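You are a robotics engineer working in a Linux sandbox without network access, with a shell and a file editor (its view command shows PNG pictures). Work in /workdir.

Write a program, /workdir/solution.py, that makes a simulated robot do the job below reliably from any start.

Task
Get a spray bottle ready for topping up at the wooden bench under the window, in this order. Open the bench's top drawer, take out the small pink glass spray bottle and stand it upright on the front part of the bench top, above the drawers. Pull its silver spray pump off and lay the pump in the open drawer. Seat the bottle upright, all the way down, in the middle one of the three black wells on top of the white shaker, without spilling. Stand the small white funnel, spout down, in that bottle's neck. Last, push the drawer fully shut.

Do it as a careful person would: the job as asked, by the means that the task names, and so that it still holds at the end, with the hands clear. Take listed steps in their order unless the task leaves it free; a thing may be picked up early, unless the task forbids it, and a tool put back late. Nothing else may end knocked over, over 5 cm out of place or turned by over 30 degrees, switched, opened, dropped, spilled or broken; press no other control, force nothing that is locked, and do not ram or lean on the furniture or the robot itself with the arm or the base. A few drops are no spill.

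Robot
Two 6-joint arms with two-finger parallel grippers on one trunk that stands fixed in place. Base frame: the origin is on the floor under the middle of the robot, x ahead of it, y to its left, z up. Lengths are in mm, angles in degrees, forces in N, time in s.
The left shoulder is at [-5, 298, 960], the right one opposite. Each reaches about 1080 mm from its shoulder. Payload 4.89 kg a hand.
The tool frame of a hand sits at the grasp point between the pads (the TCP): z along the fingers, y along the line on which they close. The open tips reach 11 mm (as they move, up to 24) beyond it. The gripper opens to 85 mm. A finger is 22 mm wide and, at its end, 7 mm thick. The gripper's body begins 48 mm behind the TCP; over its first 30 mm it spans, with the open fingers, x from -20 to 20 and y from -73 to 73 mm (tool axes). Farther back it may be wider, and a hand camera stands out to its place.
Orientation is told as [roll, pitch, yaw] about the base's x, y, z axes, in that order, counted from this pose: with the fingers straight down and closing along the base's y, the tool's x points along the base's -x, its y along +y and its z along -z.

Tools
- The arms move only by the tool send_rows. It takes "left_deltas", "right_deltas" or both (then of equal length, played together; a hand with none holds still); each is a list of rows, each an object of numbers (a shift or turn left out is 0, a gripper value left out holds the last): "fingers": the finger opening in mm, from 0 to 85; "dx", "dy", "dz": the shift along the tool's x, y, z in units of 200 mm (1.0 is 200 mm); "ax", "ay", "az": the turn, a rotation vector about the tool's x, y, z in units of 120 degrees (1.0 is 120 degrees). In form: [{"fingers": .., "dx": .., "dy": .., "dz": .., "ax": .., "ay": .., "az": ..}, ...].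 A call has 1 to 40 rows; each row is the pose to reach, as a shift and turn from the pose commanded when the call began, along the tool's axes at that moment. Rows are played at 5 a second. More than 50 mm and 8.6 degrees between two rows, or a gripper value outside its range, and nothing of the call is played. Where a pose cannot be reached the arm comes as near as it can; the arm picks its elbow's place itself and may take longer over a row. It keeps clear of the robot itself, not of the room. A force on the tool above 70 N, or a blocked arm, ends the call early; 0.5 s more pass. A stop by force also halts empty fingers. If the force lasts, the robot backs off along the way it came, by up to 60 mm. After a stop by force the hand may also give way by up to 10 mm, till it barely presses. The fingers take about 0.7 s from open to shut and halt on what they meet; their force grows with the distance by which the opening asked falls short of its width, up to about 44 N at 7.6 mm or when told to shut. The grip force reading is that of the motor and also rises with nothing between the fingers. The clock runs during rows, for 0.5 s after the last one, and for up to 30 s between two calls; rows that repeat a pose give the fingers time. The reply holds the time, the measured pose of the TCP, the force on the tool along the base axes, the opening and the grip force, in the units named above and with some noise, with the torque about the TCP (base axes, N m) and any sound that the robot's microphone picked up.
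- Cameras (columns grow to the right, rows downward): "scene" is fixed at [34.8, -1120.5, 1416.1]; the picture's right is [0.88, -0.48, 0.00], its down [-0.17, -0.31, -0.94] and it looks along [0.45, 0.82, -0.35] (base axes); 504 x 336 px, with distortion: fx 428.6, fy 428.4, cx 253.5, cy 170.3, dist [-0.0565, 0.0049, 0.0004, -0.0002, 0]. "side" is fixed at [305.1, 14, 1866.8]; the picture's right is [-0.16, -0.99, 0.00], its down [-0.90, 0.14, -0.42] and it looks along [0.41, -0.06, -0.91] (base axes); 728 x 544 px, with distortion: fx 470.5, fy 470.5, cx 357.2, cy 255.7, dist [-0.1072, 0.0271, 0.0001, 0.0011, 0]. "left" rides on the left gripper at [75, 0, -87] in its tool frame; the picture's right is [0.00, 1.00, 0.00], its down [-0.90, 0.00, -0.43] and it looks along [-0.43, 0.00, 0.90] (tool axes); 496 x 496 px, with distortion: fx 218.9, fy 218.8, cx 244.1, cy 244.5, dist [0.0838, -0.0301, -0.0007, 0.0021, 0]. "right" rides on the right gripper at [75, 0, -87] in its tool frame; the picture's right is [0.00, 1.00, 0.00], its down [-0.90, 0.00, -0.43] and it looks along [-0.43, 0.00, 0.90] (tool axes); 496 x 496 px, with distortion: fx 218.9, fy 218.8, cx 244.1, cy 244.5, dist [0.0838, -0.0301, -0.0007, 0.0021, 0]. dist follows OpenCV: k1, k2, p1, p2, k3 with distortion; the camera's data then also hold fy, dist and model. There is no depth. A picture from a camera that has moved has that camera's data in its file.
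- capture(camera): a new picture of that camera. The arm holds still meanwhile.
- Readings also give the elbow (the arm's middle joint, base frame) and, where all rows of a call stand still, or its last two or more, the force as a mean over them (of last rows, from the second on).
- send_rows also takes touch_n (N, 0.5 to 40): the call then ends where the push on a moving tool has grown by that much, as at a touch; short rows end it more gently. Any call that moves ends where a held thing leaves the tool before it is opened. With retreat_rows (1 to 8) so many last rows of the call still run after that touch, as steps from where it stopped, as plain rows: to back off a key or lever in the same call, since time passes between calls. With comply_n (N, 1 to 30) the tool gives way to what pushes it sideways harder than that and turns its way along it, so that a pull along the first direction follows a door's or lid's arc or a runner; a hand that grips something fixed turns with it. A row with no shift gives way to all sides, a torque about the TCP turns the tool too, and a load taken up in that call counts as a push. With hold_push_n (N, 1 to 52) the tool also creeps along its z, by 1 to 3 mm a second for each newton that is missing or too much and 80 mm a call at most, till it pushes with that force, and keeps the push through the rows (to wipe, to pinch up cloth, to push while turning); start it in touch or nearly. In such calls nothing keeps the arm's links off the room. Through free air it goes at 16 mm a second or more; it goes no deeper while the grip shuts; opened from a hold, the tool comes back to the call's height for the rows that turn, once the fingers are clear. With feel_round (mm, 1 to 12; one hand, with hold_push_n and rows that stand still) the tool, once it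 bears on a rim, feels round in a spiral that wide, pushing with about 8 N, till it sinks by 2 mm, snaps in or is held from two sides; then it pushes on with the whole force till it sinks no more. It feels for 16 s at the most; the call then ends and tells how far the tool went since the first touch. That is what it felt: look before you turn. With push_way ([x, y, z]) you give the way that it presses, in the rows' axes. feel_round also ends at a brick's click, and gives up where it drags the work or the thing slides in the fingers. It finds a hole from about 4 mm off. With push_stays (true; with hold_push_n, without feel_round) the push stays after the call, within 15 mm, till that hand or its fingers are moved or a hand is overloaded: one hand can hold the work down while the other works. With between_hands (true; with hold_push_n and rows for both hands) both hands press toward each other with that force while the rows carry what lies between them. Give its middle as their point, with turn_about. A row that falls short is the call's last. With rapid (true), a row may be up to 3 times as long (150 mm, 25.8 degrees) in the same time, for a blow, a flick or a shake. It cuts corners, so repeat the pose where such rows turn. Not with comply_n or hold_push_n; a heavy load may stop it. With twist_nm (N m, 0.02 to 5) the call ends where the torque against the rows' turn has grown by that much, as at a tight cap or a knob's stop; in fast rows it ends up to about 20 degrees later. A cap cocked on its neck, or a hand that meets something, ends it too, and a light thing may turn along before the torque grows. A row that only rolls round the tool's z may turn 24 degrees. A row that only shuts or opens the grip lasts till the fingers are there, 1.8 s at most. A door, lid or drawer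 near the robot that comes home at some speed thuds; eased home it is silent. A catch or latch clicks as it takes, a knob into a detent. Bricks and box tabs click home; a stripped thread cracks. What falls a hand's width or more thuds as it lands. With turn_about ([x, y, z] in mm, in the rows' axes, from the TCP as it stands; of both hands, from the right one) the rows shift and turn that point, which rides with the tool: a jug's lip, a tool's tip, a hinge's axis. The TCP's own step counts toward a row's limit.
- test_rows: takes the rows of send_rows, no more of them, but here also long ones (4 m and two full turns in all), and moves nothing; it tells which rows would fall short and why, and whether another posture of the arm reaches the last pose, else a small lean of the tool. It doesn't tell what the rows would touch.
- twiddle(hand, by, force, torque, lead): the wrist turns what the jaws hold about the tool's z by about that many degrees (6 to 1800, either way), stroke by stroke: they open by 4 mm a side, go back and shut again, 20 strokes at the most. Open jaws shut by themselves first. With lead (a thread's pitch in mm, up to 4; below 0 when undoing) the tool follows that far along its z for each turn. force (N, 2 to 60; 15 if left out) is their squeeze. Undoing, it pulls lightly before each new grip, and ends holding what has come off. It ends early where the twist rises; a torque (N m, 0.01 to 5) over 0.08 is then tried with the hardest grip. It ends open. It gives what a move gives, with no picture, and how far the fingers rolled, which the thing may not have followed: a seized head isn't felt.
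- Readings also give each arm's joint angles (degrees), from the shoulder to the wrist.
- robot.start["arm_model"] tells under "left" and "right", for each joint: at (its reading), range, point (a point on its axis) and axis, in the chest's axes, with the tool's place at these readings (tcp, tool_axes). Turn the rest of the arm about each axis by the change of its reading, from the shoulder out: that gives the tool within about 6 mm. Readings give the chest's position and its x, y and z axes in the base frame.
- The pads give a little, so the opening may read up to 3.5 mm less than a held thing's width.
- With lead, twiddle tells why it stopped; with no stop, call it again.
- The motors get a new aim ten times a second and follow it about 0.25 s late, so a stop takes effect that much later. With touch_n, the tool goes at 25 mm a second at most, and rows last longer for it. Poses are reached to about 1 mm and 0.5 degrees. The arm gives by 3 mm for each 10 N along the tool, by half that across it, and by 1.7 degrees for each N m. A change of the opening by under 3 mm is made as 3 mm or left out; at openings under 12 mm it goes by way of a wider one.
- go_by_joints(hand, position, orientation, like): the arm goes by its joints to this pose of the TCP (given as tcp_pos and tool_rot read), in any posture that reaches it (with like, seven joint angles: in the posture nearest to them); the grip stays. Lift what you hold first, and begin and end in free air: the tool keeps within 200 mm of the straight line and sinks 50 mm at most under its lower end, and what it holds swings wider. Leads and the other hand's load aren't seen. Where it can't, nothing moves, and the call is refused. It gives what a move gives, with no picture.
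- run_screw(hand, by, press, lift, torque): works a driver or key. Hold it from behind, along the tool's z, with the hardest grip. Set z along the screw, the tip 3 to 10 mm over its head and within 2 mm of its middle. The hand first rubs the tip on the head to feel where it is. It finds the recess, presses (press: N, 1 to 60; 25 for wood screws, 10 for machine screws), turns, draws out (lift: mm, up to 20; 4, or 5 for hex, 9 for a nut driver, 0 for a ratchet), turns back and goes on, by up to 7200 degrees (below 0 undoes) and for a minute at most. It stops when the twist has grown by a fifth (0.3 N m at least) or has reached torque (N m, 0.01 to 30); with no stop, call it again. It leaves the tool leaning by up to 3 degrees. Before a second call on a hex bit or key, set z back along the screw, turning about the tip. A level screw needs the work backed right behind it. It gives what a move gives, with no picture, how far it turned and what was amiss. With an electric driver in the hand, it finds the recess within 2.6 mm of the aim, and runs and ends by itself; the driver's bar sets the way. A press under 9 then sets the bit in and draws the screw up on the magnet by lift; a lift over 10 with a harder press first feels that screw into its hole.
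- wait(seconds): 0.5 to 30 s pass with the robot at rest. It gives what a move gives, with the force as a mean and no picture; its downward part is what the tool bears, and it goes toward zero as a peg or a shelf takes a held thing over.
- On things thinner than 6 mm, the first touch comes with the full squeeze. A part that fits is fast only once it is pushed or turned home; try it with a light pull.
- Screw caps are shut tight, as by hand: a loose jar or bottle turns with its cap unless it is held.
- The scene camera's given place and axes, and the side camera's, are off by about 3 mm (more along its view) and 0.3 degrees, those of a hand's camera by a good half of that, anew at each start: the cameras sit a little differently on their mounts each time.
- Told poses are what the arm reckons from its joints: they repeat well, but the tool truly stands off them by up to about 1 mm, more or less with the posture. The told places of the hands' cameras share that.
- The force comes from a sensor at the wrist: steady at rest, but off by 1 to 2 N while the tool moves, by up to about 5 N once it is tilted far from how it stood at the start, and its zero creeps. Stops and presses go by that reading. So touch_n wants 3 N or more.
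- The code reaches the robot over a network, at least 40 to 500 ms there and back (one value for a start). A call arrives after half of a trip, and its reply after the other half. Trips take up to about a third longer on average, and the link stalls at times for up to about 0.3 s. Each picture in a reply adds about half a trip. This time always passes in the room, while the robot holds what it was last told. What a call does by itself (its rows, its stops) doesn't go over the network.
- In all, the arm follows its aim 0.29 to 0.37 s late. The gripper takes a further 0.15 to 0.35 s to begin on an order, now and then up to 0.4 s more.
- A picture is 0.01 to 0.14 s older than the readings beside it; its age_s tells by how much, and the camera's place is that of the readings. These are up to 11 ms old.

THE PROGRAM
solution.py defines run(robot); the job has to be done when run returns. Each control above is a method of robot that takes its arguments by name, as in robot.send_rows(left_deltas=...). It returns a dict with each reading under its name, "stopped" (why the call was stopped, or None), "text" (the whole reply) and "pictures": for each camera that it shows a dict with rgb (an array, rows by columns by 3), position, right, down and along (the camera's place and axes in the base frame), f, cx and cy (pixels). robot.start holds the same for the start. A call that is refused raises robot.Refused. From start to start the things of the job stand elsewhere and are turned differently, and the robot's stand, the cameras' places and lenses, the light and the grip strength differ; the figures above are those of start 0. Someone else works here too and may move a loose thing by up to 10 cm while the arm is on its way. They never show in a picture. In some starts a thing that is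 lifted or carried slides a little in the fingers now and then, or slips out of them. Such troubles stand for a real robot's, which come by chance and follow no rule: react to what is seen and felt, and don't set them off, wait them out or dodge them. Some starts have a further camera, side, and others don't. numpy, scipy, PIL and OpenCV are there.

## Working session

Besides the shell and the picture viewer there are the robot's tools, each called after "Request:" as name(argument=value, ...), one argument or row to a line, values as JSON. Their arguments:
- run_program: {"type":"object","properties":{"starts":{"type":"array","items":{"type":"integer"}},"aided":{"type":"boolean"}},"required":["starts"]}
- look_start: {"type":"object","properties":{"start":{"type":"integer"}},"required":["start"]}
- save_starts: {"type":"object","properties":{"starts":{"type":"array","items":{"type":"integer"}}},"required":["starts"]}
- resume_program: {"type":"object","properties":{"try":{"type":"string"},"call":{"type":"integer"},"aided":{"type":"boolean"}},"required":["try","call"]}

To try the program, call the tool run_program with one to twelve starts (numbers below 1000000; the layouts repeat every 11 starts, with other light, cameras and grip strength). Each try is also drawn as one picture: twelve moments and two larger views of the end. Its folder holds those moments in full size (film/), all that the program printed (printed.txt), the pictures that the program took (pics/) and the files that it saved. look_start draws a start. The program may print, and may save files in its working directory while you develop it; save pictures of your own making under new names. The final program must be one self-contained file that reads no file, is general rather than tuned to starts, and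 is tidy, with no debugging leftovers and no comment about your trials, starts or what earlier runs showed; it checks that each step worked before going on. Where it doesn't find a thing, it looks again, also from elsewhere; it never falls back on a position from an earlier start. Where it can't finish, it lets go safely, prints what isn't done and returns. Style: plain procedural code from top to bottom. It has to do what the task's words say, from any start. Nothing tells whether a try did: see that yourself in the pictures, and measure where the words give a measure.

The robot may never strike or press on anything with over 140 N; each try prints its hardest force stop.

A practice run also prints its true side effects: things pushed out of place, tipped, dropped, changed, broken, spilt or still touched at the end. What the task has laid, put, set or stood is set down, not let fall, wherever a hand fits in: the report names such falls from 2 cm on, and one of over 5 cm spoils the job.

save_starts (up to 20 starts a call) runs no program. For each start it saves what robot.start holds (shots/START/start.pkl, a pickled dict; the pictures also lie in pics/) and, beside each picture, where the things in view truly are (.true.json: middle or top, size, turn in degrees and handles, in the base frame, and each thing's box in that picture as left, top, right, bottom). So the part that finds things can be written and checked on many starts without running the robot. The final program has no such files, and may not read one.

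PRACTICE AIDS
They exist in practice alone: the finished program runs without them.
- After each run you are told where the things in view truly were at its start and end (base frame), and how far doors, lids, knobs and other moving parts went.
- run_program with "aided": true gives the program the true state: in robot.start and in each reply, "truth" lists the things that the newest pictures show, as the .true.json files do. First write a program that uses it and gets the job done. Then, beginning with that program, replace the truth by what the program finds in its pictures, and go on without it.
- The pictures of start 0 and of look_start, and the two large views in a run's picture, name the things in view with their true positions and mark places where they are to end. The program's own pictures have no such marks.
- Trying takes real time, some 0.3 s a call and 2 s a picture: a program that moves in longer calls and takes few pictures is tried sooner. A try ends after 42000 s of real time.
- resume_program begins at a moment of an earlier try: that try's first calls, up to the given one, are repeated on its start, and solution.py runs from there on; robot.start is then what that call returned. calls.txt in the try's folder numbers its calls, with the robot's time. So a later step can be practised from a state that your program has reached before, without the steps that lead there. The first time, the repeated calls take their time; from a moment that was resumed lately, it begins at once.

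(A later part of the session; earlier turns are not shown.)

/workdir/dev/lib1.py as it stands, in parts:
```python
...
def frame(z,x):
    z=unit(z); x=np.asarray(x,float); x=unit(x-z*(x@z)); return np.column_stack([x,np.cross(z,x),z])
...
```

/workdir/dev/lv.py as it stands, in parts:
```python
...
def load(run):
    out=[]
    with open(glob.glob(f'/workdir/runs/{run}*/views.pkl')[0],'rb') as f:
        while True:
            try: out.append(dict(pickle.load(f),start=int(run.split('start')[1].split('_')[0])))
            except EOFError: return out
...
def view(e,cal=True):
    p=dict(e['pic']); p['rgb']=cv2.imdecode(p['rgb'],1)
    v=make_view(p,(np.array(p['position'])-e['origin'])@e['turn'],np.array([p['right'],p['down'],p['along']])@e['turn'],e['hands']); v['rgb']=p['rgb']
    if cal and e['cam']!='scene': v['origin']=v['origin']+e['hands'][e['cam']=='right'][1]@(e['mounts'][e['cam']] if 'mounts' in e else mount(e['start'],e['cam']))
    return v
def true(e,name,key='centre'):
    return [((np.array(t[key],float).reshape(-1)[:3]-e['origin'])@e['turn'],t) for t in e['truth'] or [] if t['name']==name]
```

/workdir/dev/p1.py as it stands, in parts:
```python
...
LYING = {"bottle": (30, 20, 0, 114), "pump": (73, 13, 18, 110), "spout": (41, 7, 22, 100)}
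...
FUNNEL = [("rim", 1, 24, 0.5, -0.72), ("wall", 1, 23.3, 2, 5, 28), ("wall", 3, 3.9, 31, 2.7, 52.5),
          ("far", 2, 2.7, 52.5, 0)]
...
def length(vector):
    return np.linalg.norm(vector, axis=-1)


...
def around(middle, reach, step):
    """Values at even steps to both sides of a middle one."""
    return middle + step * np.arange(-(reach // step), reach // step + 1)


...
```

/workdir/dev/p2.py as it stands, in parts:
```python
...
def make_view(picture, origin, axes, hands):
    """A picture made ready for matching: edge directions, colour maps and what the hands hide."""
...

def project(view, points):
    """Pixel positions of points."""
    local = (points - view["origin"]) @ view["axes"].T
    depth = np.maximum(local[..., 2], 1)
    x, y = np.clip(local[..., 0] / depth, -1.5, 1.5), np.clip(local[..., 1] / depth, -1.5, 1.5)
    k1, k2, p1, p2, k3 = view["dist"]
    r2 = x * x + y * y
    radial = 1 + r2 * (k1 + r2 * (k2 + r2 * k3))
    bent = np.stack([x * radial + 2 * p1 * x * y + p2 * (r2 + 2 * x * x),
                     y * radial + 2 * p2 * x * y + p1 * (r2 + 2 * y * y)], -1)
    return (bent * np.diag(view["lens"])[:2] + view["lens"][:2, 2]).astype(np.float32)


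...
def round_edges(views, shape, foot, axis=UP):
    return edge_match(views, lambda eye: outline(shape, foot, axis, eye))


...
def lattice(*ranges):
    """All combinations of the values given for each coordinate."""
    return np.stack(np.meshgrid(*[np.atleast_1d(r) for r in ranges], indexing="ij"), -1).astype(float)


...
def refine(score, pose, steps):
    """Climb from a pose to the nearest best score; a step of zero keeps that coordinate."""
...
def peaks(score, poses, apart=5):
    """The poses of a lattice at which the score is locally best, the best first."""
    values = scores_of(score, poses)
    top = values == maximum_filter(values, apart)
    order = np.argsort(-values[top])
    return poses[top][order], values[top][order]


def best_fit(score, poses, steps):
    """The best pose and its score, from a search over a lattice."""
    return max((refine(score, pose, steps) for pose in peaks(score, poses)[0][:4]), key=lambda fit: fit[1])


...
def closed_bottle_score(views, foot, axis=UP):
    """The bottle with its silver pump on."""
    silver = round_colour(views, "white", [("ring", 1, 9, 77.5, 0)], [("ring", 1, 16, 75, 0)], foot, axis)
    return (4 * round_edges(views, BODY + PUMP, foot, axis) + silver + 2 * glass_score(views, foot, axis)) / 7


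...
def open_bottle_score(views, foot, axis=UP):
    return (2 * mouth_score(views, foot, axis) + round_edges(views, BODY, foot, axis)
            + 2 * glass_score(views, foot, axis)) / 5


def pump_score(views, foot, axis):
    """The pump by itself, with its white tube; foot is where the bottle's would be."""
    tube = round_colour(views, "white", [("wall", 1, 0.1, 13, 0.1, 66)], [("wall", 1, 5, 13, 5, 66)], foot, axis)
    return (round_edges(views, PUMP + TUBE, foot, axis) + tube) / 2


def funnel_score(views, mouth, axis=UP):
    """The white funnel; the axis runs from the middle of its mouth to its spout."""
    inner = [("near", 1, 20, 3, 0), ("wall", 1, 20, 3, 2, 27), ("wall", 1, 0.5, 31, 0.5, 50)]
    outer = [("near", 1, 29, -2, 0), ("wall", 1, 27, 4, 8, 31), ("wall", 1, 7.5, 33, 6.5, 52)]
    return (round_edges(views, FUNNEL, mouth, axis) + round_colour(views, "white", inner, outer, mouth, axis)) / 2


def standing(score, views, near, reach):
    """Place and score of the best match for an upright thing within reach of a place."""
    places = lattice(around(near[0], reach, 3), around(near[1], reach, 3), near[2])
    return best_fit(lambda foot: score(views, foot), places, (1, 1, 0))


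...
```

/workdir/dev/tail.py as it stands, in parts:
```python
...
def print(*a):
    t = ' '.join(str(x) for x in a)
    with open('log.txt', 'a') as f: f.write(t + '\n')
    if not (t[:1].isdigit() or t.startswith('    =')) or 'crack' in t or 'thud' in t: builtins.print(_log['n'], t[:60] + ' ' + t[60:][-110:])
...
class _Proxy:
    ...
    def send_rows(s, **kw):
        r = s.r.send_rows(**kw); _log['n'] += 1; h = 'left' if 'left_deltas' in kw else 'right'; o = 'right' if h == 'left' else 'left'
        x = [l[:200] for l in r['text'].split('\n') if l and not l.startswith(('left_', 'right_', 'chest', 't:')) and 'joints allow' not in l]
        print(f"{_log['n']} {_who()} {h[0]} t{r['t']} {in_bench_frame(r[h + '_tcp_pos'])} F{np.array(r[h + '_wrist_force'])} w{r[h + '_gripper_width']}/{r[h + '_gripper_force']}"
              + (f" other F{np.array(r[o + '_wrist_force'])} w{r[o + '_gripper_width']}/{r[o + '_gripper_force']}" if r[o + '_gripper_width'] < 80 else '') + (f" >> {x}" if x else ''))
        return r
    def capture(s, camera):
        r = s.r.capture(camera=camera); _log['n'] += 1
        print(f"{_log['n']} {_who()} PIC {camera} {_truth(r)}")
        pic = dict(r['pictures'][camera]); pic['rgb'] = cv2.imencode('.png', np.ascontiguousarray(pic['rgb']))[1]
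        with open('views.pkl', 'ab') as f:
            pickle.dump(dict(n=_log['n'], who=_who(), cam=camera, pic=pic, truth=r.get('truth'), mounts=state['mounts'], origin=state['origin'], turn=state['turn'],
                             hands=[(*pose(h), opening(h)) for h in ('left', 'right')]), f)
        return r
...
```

```bash
cd /workdir/dev; cat p1.py p2.py > prog.py; cat > s1.py <<'E'
from lv import *
import prog
prog.LYING.update({"bottle": (30,20,0,0), "pump": (73,12.5,18,0), "spout": (41,7,22,0)})
for run in ['019_start0','019_start1','019_start3','019_start4','019_start6','018_start10','018_start5','018_start8','018_start9']:
    E=load(run); ee=[e for e in E if e['who'].startswith('find_funnel')]
    if not ee: continue
    vs=[view(e) for e in ee[:2]]; tr=true(ee[0],'funnel')[0][0]
    L=lattice(np.arange(10,260,3),around(340,210,3),900)
    P,s=peaks(lambda m:funnel_score(vs,m),L); p,v=best_fit(lambda m:funnel_score(vs,m),L,(1,1,0))
    far=length((P-tr)[:,:2])>15; f=refine(lambda m:funnel_score(vs,m),P[far][0],(1,1,0))
    e2=round_edges(vs,FUNNEL,p[None])[0]; e3=round_edges(vs,FUNNEL,f[0][None])[0]
    out=f"{run} true {tr[:2]} err {(p-tr)[:2]} {v:.2f} (edges {e2:.2f}) false {f[0][:2]} {f[1]:.2f} (edges {e3:.2f})"
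    for e in E:
        if e['cam']=='left' and (e['who'].startswith('hover<take_funnel') or e['who'].startswith('take_funnel')):
            t=true(e,'funnel')[0][0]; vv=[view(e)]; p,v=standing(funnel_score,vv,np.r_[t[:2],900],60); out+=f" | {(p-t)[:2]} {v:.2f}"
    print(out,flush=True)
E
python s1.py
```

```text
019_start0 true [ 93.19 431.5 ] err [5.43 1.13] 0.67 (edges 0.58) false [170.38 475.25] 0.34 (edges 0.22) | [4.38 0.25] 0.55 | [4.38 0.38] 0.56 | [3.88 0.  ] 0.63
019_start1 true [ 94.16 277.13] err [-3.78 -6.5 ] 0.50 (edges 0.35) false [169.38 478.88] 0.35 (edges 0.23) | [-3.   -5.75] 0.47 | [-2.38 -5.75] 0.48 | [-1.75 -2.25] 0.74
019_start3 true [ 42.   340.32] err [ 3.5  -3.82] 0.53 (edges 0.54) false [168.5  474.75] 0.34 (edges 0.21) | [ 3.75 -2.5 ] 0.53 | [ 3.75 -2.5 ] 0.53 | [ 2.88 -2.25] 0.81
019_start4 true [ 59.42 389.41] err [1.45 4.59] 0.59 (edges 0.53) false [167.88 474.  ] 0.34 (edges 0.22) | [1.75 3.12] 0.52 | [1.75 3.12] 0.51 | [0.75 3.75] 0.80
019_start6 true [ 44.08 330.54] err [-3.33  2.34] 0.48 (edges 0.60) false [170.75 475.12] 0.34 (edges 0.21) | [-2.    2.38] 0.54 | [-2.    2.38] 0.53 | [-2.38  2.62] 0.79
018_start8 true [ 78.32 276.36] err [-5.32 -5.61] 0.49 (edges 0.38) false [167.25 473.5 ] 0.34 (edges 0.21) | [-2.38 -2.88] 0.53 | [-2.38 -2.75] 0.53 | [-3.38 -2.75] 0.78
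018_start9 true [ 44.88 399.5 ] err [-3.12 -1.75] 0.59 (edges 0.60) false [168.25 475.75] 0.33 (edges 0.20) | [-2.88 -2.38] 0.57 | [-2.5  -2.38] 0.57 | [-2.5  -2.38] 0.78
```

```bash
cd /workdir; cp solution.py dev/solution_before.py; printf 'def run(robot):\n    r = robot.wait(seconds=1)\n    print(r["text"][:600])\n' > solution.py
```

```text
(no output)
```

Request:
resume_program(
  try="018_start6",
  call=67,
  aided=true,
)

```text
start 6: the program ran to its end; ended at 140 s after 1 calls; force stops 0; side effects: none; picture: runs/020_start6/film.png
truly, at the start (base frame, mm): top closure drawer middle [843.0, -200.0, 756.0], slid to 0.0 (shut 0.0, open 354.0); bottling bench front top [710.0, -70.0, 900.0], turned -90.0 degrees; shaker middle well top [920.0, -110.0, 984.0], turned -90.0 degrees; funnel middle [674.0, 130.0, 926.0], turned -44.0 degrees; spray flacon middle [690.0, -320.0, 937.0], turned -180.0 degrees
truly, at the end (base frame, mm): top closure drawer middle [507.0, -200.0, 756.0], slid to 336.1 (shut 0.0, open 354.0); spray flacon middle [680.0, -141.0, 937.0], turned -180.0 degrees; bottling bench front top [710.0, -70.0, 900.0], turned -90.0 degrees; top closure drawer inside top [490.0, -200.0, 717.0], turned -90.0 degrees; shaker middle well top [920.0, -110.0, 984.0], turned -90.0 degrees; funnel middle [674.0, 130.0, 926.0], turned -44.0 degrees; spray flacon middle [690.0, -320.0, 937.0], turned -180.0 degrees; spray pump middle [513.0, -280.0, 735.0], turned 135.0 degrees; spare cap middle [491.0, -262.0, 731.0], turned 179.0 degrees; spare cap middle [491.0, -199.0, 731.0], turned 180.0 degrees; spare cap middle [491.0, -319.0, 731.0], turned 180.0 degrees; spare cap middle [490.0, -140.0, 731.0], turned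 180.0 degrees; spray pump middle [759.0, -372.0, 919.0], turned -90.0 degrees; spare cap middle [421.0, -200.0, 731.0], turned 180.0 degrees; spare cap middle [419.0, -321.0, 731.0], turned -180.0 degrees; spare cap middle [488.0, -380.0, 731.0], turned 180.0 degrees
truly, parts that move: top closure drawer slides from 0 (shut) to 354 (open) mm: 0 at the start, 0 to 336.1 on the way, 336.1 at the end; laser engraver door turns from 0 (shut) to 110 (open) degrees: 0 at the start, 0 to 0 on the way, 0 at the end; shaker speed dial turns from 0 (shut) to 180 (open) degrees: 0 at the start, 0 to 0 on the way, 0 at the end; shaker tray slides from 0 (shut) to 12 (open) mm: 0 at the start, 0 to 0 on the way, 0 at the end; middle closure drawer slides from 0 (shut) to 354 (open) mm: 0 at the start, 0 to 0 on the way, 0 at the end; piston filler dose dial turns from 0 (shut) to 180 (open) degrees: 90 at the start, 90 to 90 on the way, 90 at the end; piston filler lever turns from 0 (shut) to 65 (open) degrees: -0 at the start, -0 to -0 on the way, -0 at the end
t: 140.2
left_tcp_pos: [546.9, -236.9, 930.9]
left_tool_rot: [-0.3, 30.0, 109.6]
left_wrist_force: [0.0, 1.0, 1.1]
left_mean force: [-0.08, 0.8, 0.82]
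left_torque: [0.0, -0.05, -0.06]
left_gripper_width: 0.0
left_gripper_force: 32.4
left_joint angles: [39.7, 38.1, 0.0, 82.4, 147.0, 75.5, 152.8]
left_elbow: [257.0, 247.1, 1295.2]
right_tcp_pos: [400.4, -560.1, 1249.0]
right_tool_rot: [0.1, -0.2, 0.2]
right_wrist_force: [-0.7, 0.4, -0.2]
right_mean force: [-0.3, -0.11, 0.02]
right_torque: [-0.06, -0.11, 0.03]
right_gripper_width: 84.7
right_gripper_force: 0.0
right_joint angles: [-43.8, -17.7, 0
```

```bash
cd /workdir/dev; cp p1.py p1_old.py; cp p2.py p2_old.py; cp p3.py p3_old.py
cat > p1.py <<'E'
"""Gets the small pink spray bottle ready for topping up.

Things are found by matching their shapes in the pictures of the two hand cameras. Once the top
drawer's handle is found, all places are in the bench frame: its origin lies on the floor under the
bench's front edge, in line with the middle of the handle; x runs into the bench, y to the left and
z up. A round thing is given by a point and an axis: the bottle and its pump by the bottle's foot
and the way up from it, the funnel by the middle of its mouth and the way to its spout.
Lengths are in mm, angles in degrees, forces in N.
"""
import cv2
import numpy as np
from scipy.ndimage import maximum_filter
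from scipy.spatial import KDTree
from scipy.spatial.transform import Rotation

UP = np.array([0.0, 0.0, 1.0])
ATTEMPTS = 5  # for each step of the job

# The robot; its places are in the base frame.
HANDS = ("left", "right")
SHOULDERS = {"left": (-5, 298, 960), "right": (-5, -298, 960)}
PARKING = {"left": (400, 280, 1200), "right": (400, -560, 1250)}
NEAREST_HANDLE = 238  # the left hand cannot work a handle nearer to the trunk than this
CAMERA_IN_TOOL = (75, 0, -87)
PAD_SIDE = (11, 44.25, 49.25, -26, 8.3)  # the light side of an open finger's pad: x, from y, to y, from z, to z

# The furniture.
BENCH_TOP, BENCH_UNDERSIDE, SHAKER_TOP = 900, 873, 965
HANDLE_HEIGHT, HANDLE_OVERHANG = 798, 21
DRAWER_FLOOR, DRAWER_RIM, DRAWER_HALF_WIDTH, HANDLE_TO_INSIDE, DRAWER_PULL = 717, 866, 195, 56, 342
RACK_TOP, WELL_FLOOR = 1020, 984
RACK_RIMS = [(36, -89, 89), (25, -25, 25), (25, -80, -35), (25, 35, 80)]  # half depth, from y, to y
FRONT_SPOT = np.array([50.0, 60.0, BENCH_TOP])  # where the bottle is stood
MEETING = np.array([85.0, 160.0, BENCH_TOP + 95])  # where the funnel changes hands

# The things.
BOTTLE_HEIGHT = 74
FUNNEL_RADIUS, FUNNEL_LENGTH, FUNNEL_SLANT, SPOUT_IN_NECK = 23.5, 52.5, 36, 23
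# For each part that is gripped: its width, the opening asked to hold it, and the opening that frees it.
GRIPS = {"handle": (9.6, 0, 26), "bottle": (40, 0, 64), "collar": (24, 0, 40), "pump": (24, 0, 34),
         "spout": (7.6, 4.1, 28), "funnel": (5.5, 0, 16)}
# For a thing on its side: where on its axis it is taken, how high that is, how far the axis points
# down, and the turn from the axis's heading and the pitch of the fingers that take it.
LYING = {"bottle": (30, 20, 0, 0, 114), "pump": (73, 12.5, 18, 0, 110), "spout": (41, 7, 22, 180, 80)}
# The least score at which a thing counts as seen, standing and lying.
LEAST_SCORES = {"bottle": (0.25, 0.3), "pump": (np.inf, 0.47), "spout": (0.42, 0.5)}

# Round things are lists of their edges, with a weight for each:
# ("wall", weight, radius, height, radius, height) is the outline of a cone or cylinder;
# ("ring" | "near" | "far", weight, radius, height, slope of its wall) is a circle or a half of it;
# a "rim" is a whole circle when it is seen from its open side, and else the near half.
HANDLE_BAR, HANDLE_LEG = [("wall", 1, 4.8, -50, 4.8, 50)], [("wall", 1, 4.8, 12, 4.8, 34)]
CAP = [("ring", 1, 12.5, 28, 0), ("wall", 0.7, 12.5, 0, 12.5, 28), ("near", 0.5, 12.5, 0, 0)]
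BODY = [("wall", 0.6, 20, 2, 20, 50), ("near", 0.4, 20, 1, 0), ("far", 0.6, 20, 50, 0),
        ("wall", 0.6, 19, 54, 11, 62)]
MOUTH = [("ring", 4, 6.6, 74, 0), ("wall", 2, 7.5, 64, 7.5, 74)]
PUMP = [("ring", 2, 12, 77.5, 0), ("near", 1, 12, 69, 0), ("wall", 2, 12, 69, 12, 77.5),
        ("ring", 1, 5.75, 93.5, 0), ("wall", 2, 5.75, 82, 5.75, 93.5)]
TUBE = [("wall", 1, 1.5, 12, 1.5, 66)]
FUNNEL = [("rim", 1, 24, 0.5, -0.72), ("wall", 1, 23.3, 2, 5, 28), ("wall", 3, 3.9, 31, 2.7, 52.5),
          ("far", 2, 2.7, 52.5, 0)]

state = {}  # the newest readings, the bench frame, what has been found and what the hands hold


class Trouble(Exception):
    """A step did not go as it should."""


def check(condition, complaint):
    if not condition:
        raise Trouble(complaint)


# ---------------------------------------------------------------- geometry

def unit(vector):
    vector = np.asarray(vector, float)
    return vector / np.linalg.norm(vector, axis=-1, keepdims=True)


def length(vector):
    return np.linalg.norm(vector, axis=-1)


def way(heading, pitch=0):
    """The direction with this heading that points down by pitch."""
    heading, pitch = np.radians(heading), np.radians(pitch)
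    return np.stack(np.broadcast_arrays(np.cos(heading) * np.cos(pitch), np.sin(heading) * np.cos(pitch),
                                        -np.sin(pitch)), -1)


def heading_of(vector):
    return np.degrees(np.arctan2(vector[1], vector[0]))


def tool_axes(along, camera_side):
    """Tool axes (as columns) with the fingers along one direction and the camera toward another."""
    z = unit(along)
    x = unit(camera_side - z * (z * camera_side).sum(-1, keepdims=True))
    return np.stack([x, np.cross(z, x), z], -1)


def aim(heading, pitch):
    """Tool axes for fingers along way(heading, pitch) that close on a level line.

    The camera is under the fingers, or over them if the pitch is above 90.
    """
    return tool_axes(way(heading, pitch), way(heading, pitch + 90))


def around(middle, reach, step):
    """Values at even steps to both sides of a middle one."""
    return middle + step * np.arange(-(reach // step), reach // step + 1)


def in_bench_frame(point):
    return (np.asarray(point, float) - state["origin"]) @ state["turn"]


# ---------------------------------------------------------------- moving

def pose(hand):
    """Place and axes of a hand's tool."""
    turn = Rotation.from_euler("xyz", state["readings"][hand + "_tool_rot"], degrees=True).as_matrix()
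    return in_bench_frame(state["readings"][hand + "_tcp_pos"]), state["turn"].T @ turn @ np.diag([-1, 1, -1])


def opening(hand):
    return state["readings"][hand + "_gripper_width"]


def wrist_roll(hand):
    return state["readings"][hand + "_joint angles"][-1]


def lost(hand):
    """Whether the fingers are not halted by the part that they should hold."""
    part = state["loads"][hand]
    return bool(part) and not max(GRIPS[part][0] - 4.5, 0.7 * GRIPS[part][0]) < opening(hand) < GRIPS[part][0] + 3


def send(robot, hand, rows, **options):
    """Play rows on one hand; gives why they were stopped, if they were."""
    try:
        reply = robot.send_rows(**{hand + "_deltas": rows}, **options)
    except robot.Refused as refusal:
        raise Trouble(f"a move was refused: {refusal}") from refusal
    state["readings"].update(reply)
    check(not lost(hand), f"the {state['loads'][hand]} is not in the {hand} hand")
    return reply["stopped"]


def move(robot, hand, place, axes=None, fingers=None, step=35, **options):
    """Move in a straight line with a soft start and end; gives why it was stopped, if it was."""
    for _ in range(4):
        start, start_axes = pose(hand)
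        shift = (np.asarray(place, float) - start) @ start_axes
        turn = Rotation.from_matrix(np.eye(3) if axes is None else start_axes.T @ axes).as_rotvec(degrees=True)
        count = int(np.ceil(max(1, length(shift) / step, length(turn) / 7)))
        pace = np.ones(count) if count < 3 else np.r_[0.4, np.ones(count - 1), 0.5, 0.15]
        rows = [dict(zip(("dx", "dy", "dz", "ax", "ay", "az"), (np.r_[shift / 200, turn / 120] * share).tolist()))
                for share in np.r_[np.cumsum(pace) / pace.sum(), 1]]
        if fingers is not None:
            rows = [dict(row, fingers=float(fingers)) for row in rows]
        stopped = send(robot, hand, rows[:40], **options)
        if stopped or len(rows) <= 40:
            break
    return stopped


def go(robot, hand, place, axes=None, fingers=None, step=35, **options):
    """A move that has to arrive."""
    stopped = move(robot, hand, place, axes, fingers, step, **options)
    check(not stopped, f"the {hand} hand was stopped: {stopped}")
    check(length(pose(hand)[0] - place) < 12, f"the {hand} hand cannot reach {np.round(place)}")


def go_by(robot, hand, shift, **options):
    go(robot, hand, pose(hand)[0] + shift, **options)


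def back_off(robot, hand, distance):
    go_by(robot, hand, -distance * pose(hand)[1][:, 2], step=15)


def rise(robot, hand, height):
    """Go straight up to this height at least; from the back of the drawer, round the bench's edge."""
    x, y, z = pose(hand)[0]
    if z < DRAWER_FLOOR + 70 and x > -60:
        go(robot, hand, (x, y, z + 36), step=12)
        go(robot, hand, (-60, y, z + 36), step=12)
    if z < height - 2:
        move(robot, hand, np.r_[pose(hand)[0][:2], height], step=20)


def lower(robot, hand, expected, limit=8):
    """Go down until the hand or its load rests on something; gives how far above the expected height that is."""
    x, y, z = pose(hand)[0]
    for _ in range(5):
        stopped = move(robot, hand, (x, y, expected - limit), step=3, touch_n=4)
        before, z = z, pose(hand)[0][2]
        if not stopped or z < expected + 3 or before - z < 2:
            break
    return z - expected


def turn_to(robot, hand, heading, pitch):
    """Turn a hand that points down to aim(heading, pitch), the way round that its wrist allows."""
    place, axes = pose(hand)
    start, roll = heading_of(axes[:, 1]) - 90, wrist_roll(hand)
    change = roll - ((roll + start - heading + 180) % 360 - 180)
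    count = int(abs(change) // 120) + 1
    for share in np.arange(1, count + 1) / count:
        go(robot, hand, place, aim(start + change * share, pitch))


def park(robot, hand):
    """Take an empty hand up and away from the bench."""
    home = in_bench_frame(PARKING[hand])
    rise(robot, hand, 1080)
    x, y, z = pose(hand)[0]
    if x > max(100, home[0] + 20):
        move(robot, hand, (max(80, home[0]), y, z))
    if abs(wrist_roll(hand)) > 140:
        turn_to(robot, hand, 0, 90)
    go(robot, hand, home, aim(0, 90), fingers=85)


# ---------------------------------------------------------------- holding

def grip(robot, hand, width):
    send(robot, hand, [{"fingers": float(width)}] * 3)


def take(robot, hand, part):
    """Shut the fingers on a part, on a thin one gently; from now on each move checks that it is held."""
    width, asked, _ = GRIPS[part]
    if width < 9:
        grip(robot, hand, 13.5)
    state["loads"][hand] = part
    grip(robot, hand, asked)


def release(robot, hand):
    part, state["loads"][hand] = state["loads"][hand], None
    grip(robot, hand, GRIPS[part][2])


def note_load(hand, point, axis):
    """Keep in mind how a thing that is at this point and axis sits in a hand."""
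    place, axes = pose(hand)
    state["in hand"][hand] = (point - place) @ axes, axis @ axes


def load_pose(hand):
    (place, axes), (point, axis) = pose(hand), state["in hand"][hand]
    return place + axes @ point, axes @ axis


def bring(robot, hand, point, axis, like=None, **options):
    """Take a hand's load to this point and axis, with tool axes as near as can be to the given or present ones."""
    own_point, own_axis = state["in hand"][hand]
    like = pose(hand)[1] if like is None else like
    axes = Rotation.align_vectors([axis], [like @ own_axis])[0].as_matrix() @ like
    go(robot, hand, point - axes @ own_point, axes, **options)


E
python - <<'E'
s=open('p2.py').read()
look='''def look(robot, hand, hiding=HANDS):
    """A new view from a hand's camera, in which what lies behind these hands counts as unseen."""
    picture = robot.capture(camera=hand)["pictures"][hand]
    origin = in_bench_frame(picture["position"]) + pose(hand)[1] @ state["mounts"][hand]
    axes = np.array([picture["right"], picture["down"], picture["along"]]) @ state["turn"]
    return make_view(picture, origin, axes, [(*pose(side), opening(side)) for side in hiding])


def look_from(robot, hand, place, axes, fingers=None):
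    stopped = move(robot, hand, place, axes, fingers)
    check(not stopped, f"the {hand} hand was stopped: {stopped}")
    return look(robot, hand)


def project('''
s=s.replace('def project(',look)
a=s.index('def standing(')
s=s[:a]+'''def hanging_funnel_score(views, mouth, axis=-UP):
    """The funnel by its edges alone, which holds before a light or a dark ground and next to the fingers."""
    return round_edges([dict(view, edges=0.2 * view["edges"] + 3.2 * view["crisp edges"]) for view in views],
                       FUNNEL, mouth, axis)


def standing(score, views, places):
    """Point and score of the best match for an upright thing at these places (values for x, y and z)."""
    steps = [1, 1, 1 if np.size(places[2]) > 1 else 0]
    return best_fit(lambda points: score(views, points), lattice(*places), steps)


def lying(score, views, places, part):
    """Point, axis and score of the best match for a thing on its side at these places of a surface."""
    along, height, slant = LYING[part][:3]

    def posed(poses):
        axis = way(poses[:, 3], slant)
        return poses[:, :3] + height * UP - along * axis, axis

    poses = lattice(*places, range(0, 360, 9))
    found, value = best_fit(lambda poses: score(views, *posed(poses)), poses, (1, 1, 0, 2))
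    points, axes = posed(found[None])
    return points[0], axes[0], value


def held(score, views, hand):
    """Point, axis and score of a hand's load, which may have slid and swung between the pads."""
    (place, axes), (point, axis) = pose(hand), load_pose(hand)
    pinch = place + 14 * axes[:, 2]

    def posed(slides):
        swings = Rotation.from_rotvec(slides[:, 3:] @ axes.T[:2], degrees=True)
        return pinch + swings.apply(point - pinch) + slides[:, :3] @ axes.T, swings.apply(axis)

    slides = lattice(*[around(0, *sizes) for sizes in ((12, 1.5), (1.5, 1.5), (12, 1.5), (12, 3), (21, 1.5))])
    slide, value = best_fit(lambda slides: score(views, *posed(slides)), slides, (1, 1, 1, 2, 2))
    points, turned = posed(slide[None])
    return points[0], turned[0], value


def near(point, reach, step=3):
    """The places of a level square round a point."""
    return around(point[0], reach, step), around(point[1], reach, step), point[2]


'''
s=s.replace('''def pump_score(''','''def bottle_score(views, foot, axis=UP):
    """The bottle with or without its pump."""
    return np.maximum(closed_bottle_score(views, foot, axis), open_bottle_score(views, foot, axis))


def pump_score(''')
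s=s.replace('''    """The white funnel; the axis runs from the middle of its mouth to its spout."""''','''    """The white funnel before a darker ground."""''')
s=s.replace('''    """The pump by itself, with its white tube; foot is where the bottle's would be."""''','''    """The pump by itself, with its white tube."""''')
s=s.replace("def pump_score(views, foot, axis):","def pump_score(views, foot, axis=UP):")
open('p2.py','w').write(s)
E
grep -n "force(" p3_old.py | head -3; tail -5 p2.py
```

```text
def near(point, reach, step=3):
    """The places of a level square round a point."""
    return around(point[0], reach, step), around(point[1], reach, step), point[2]
```

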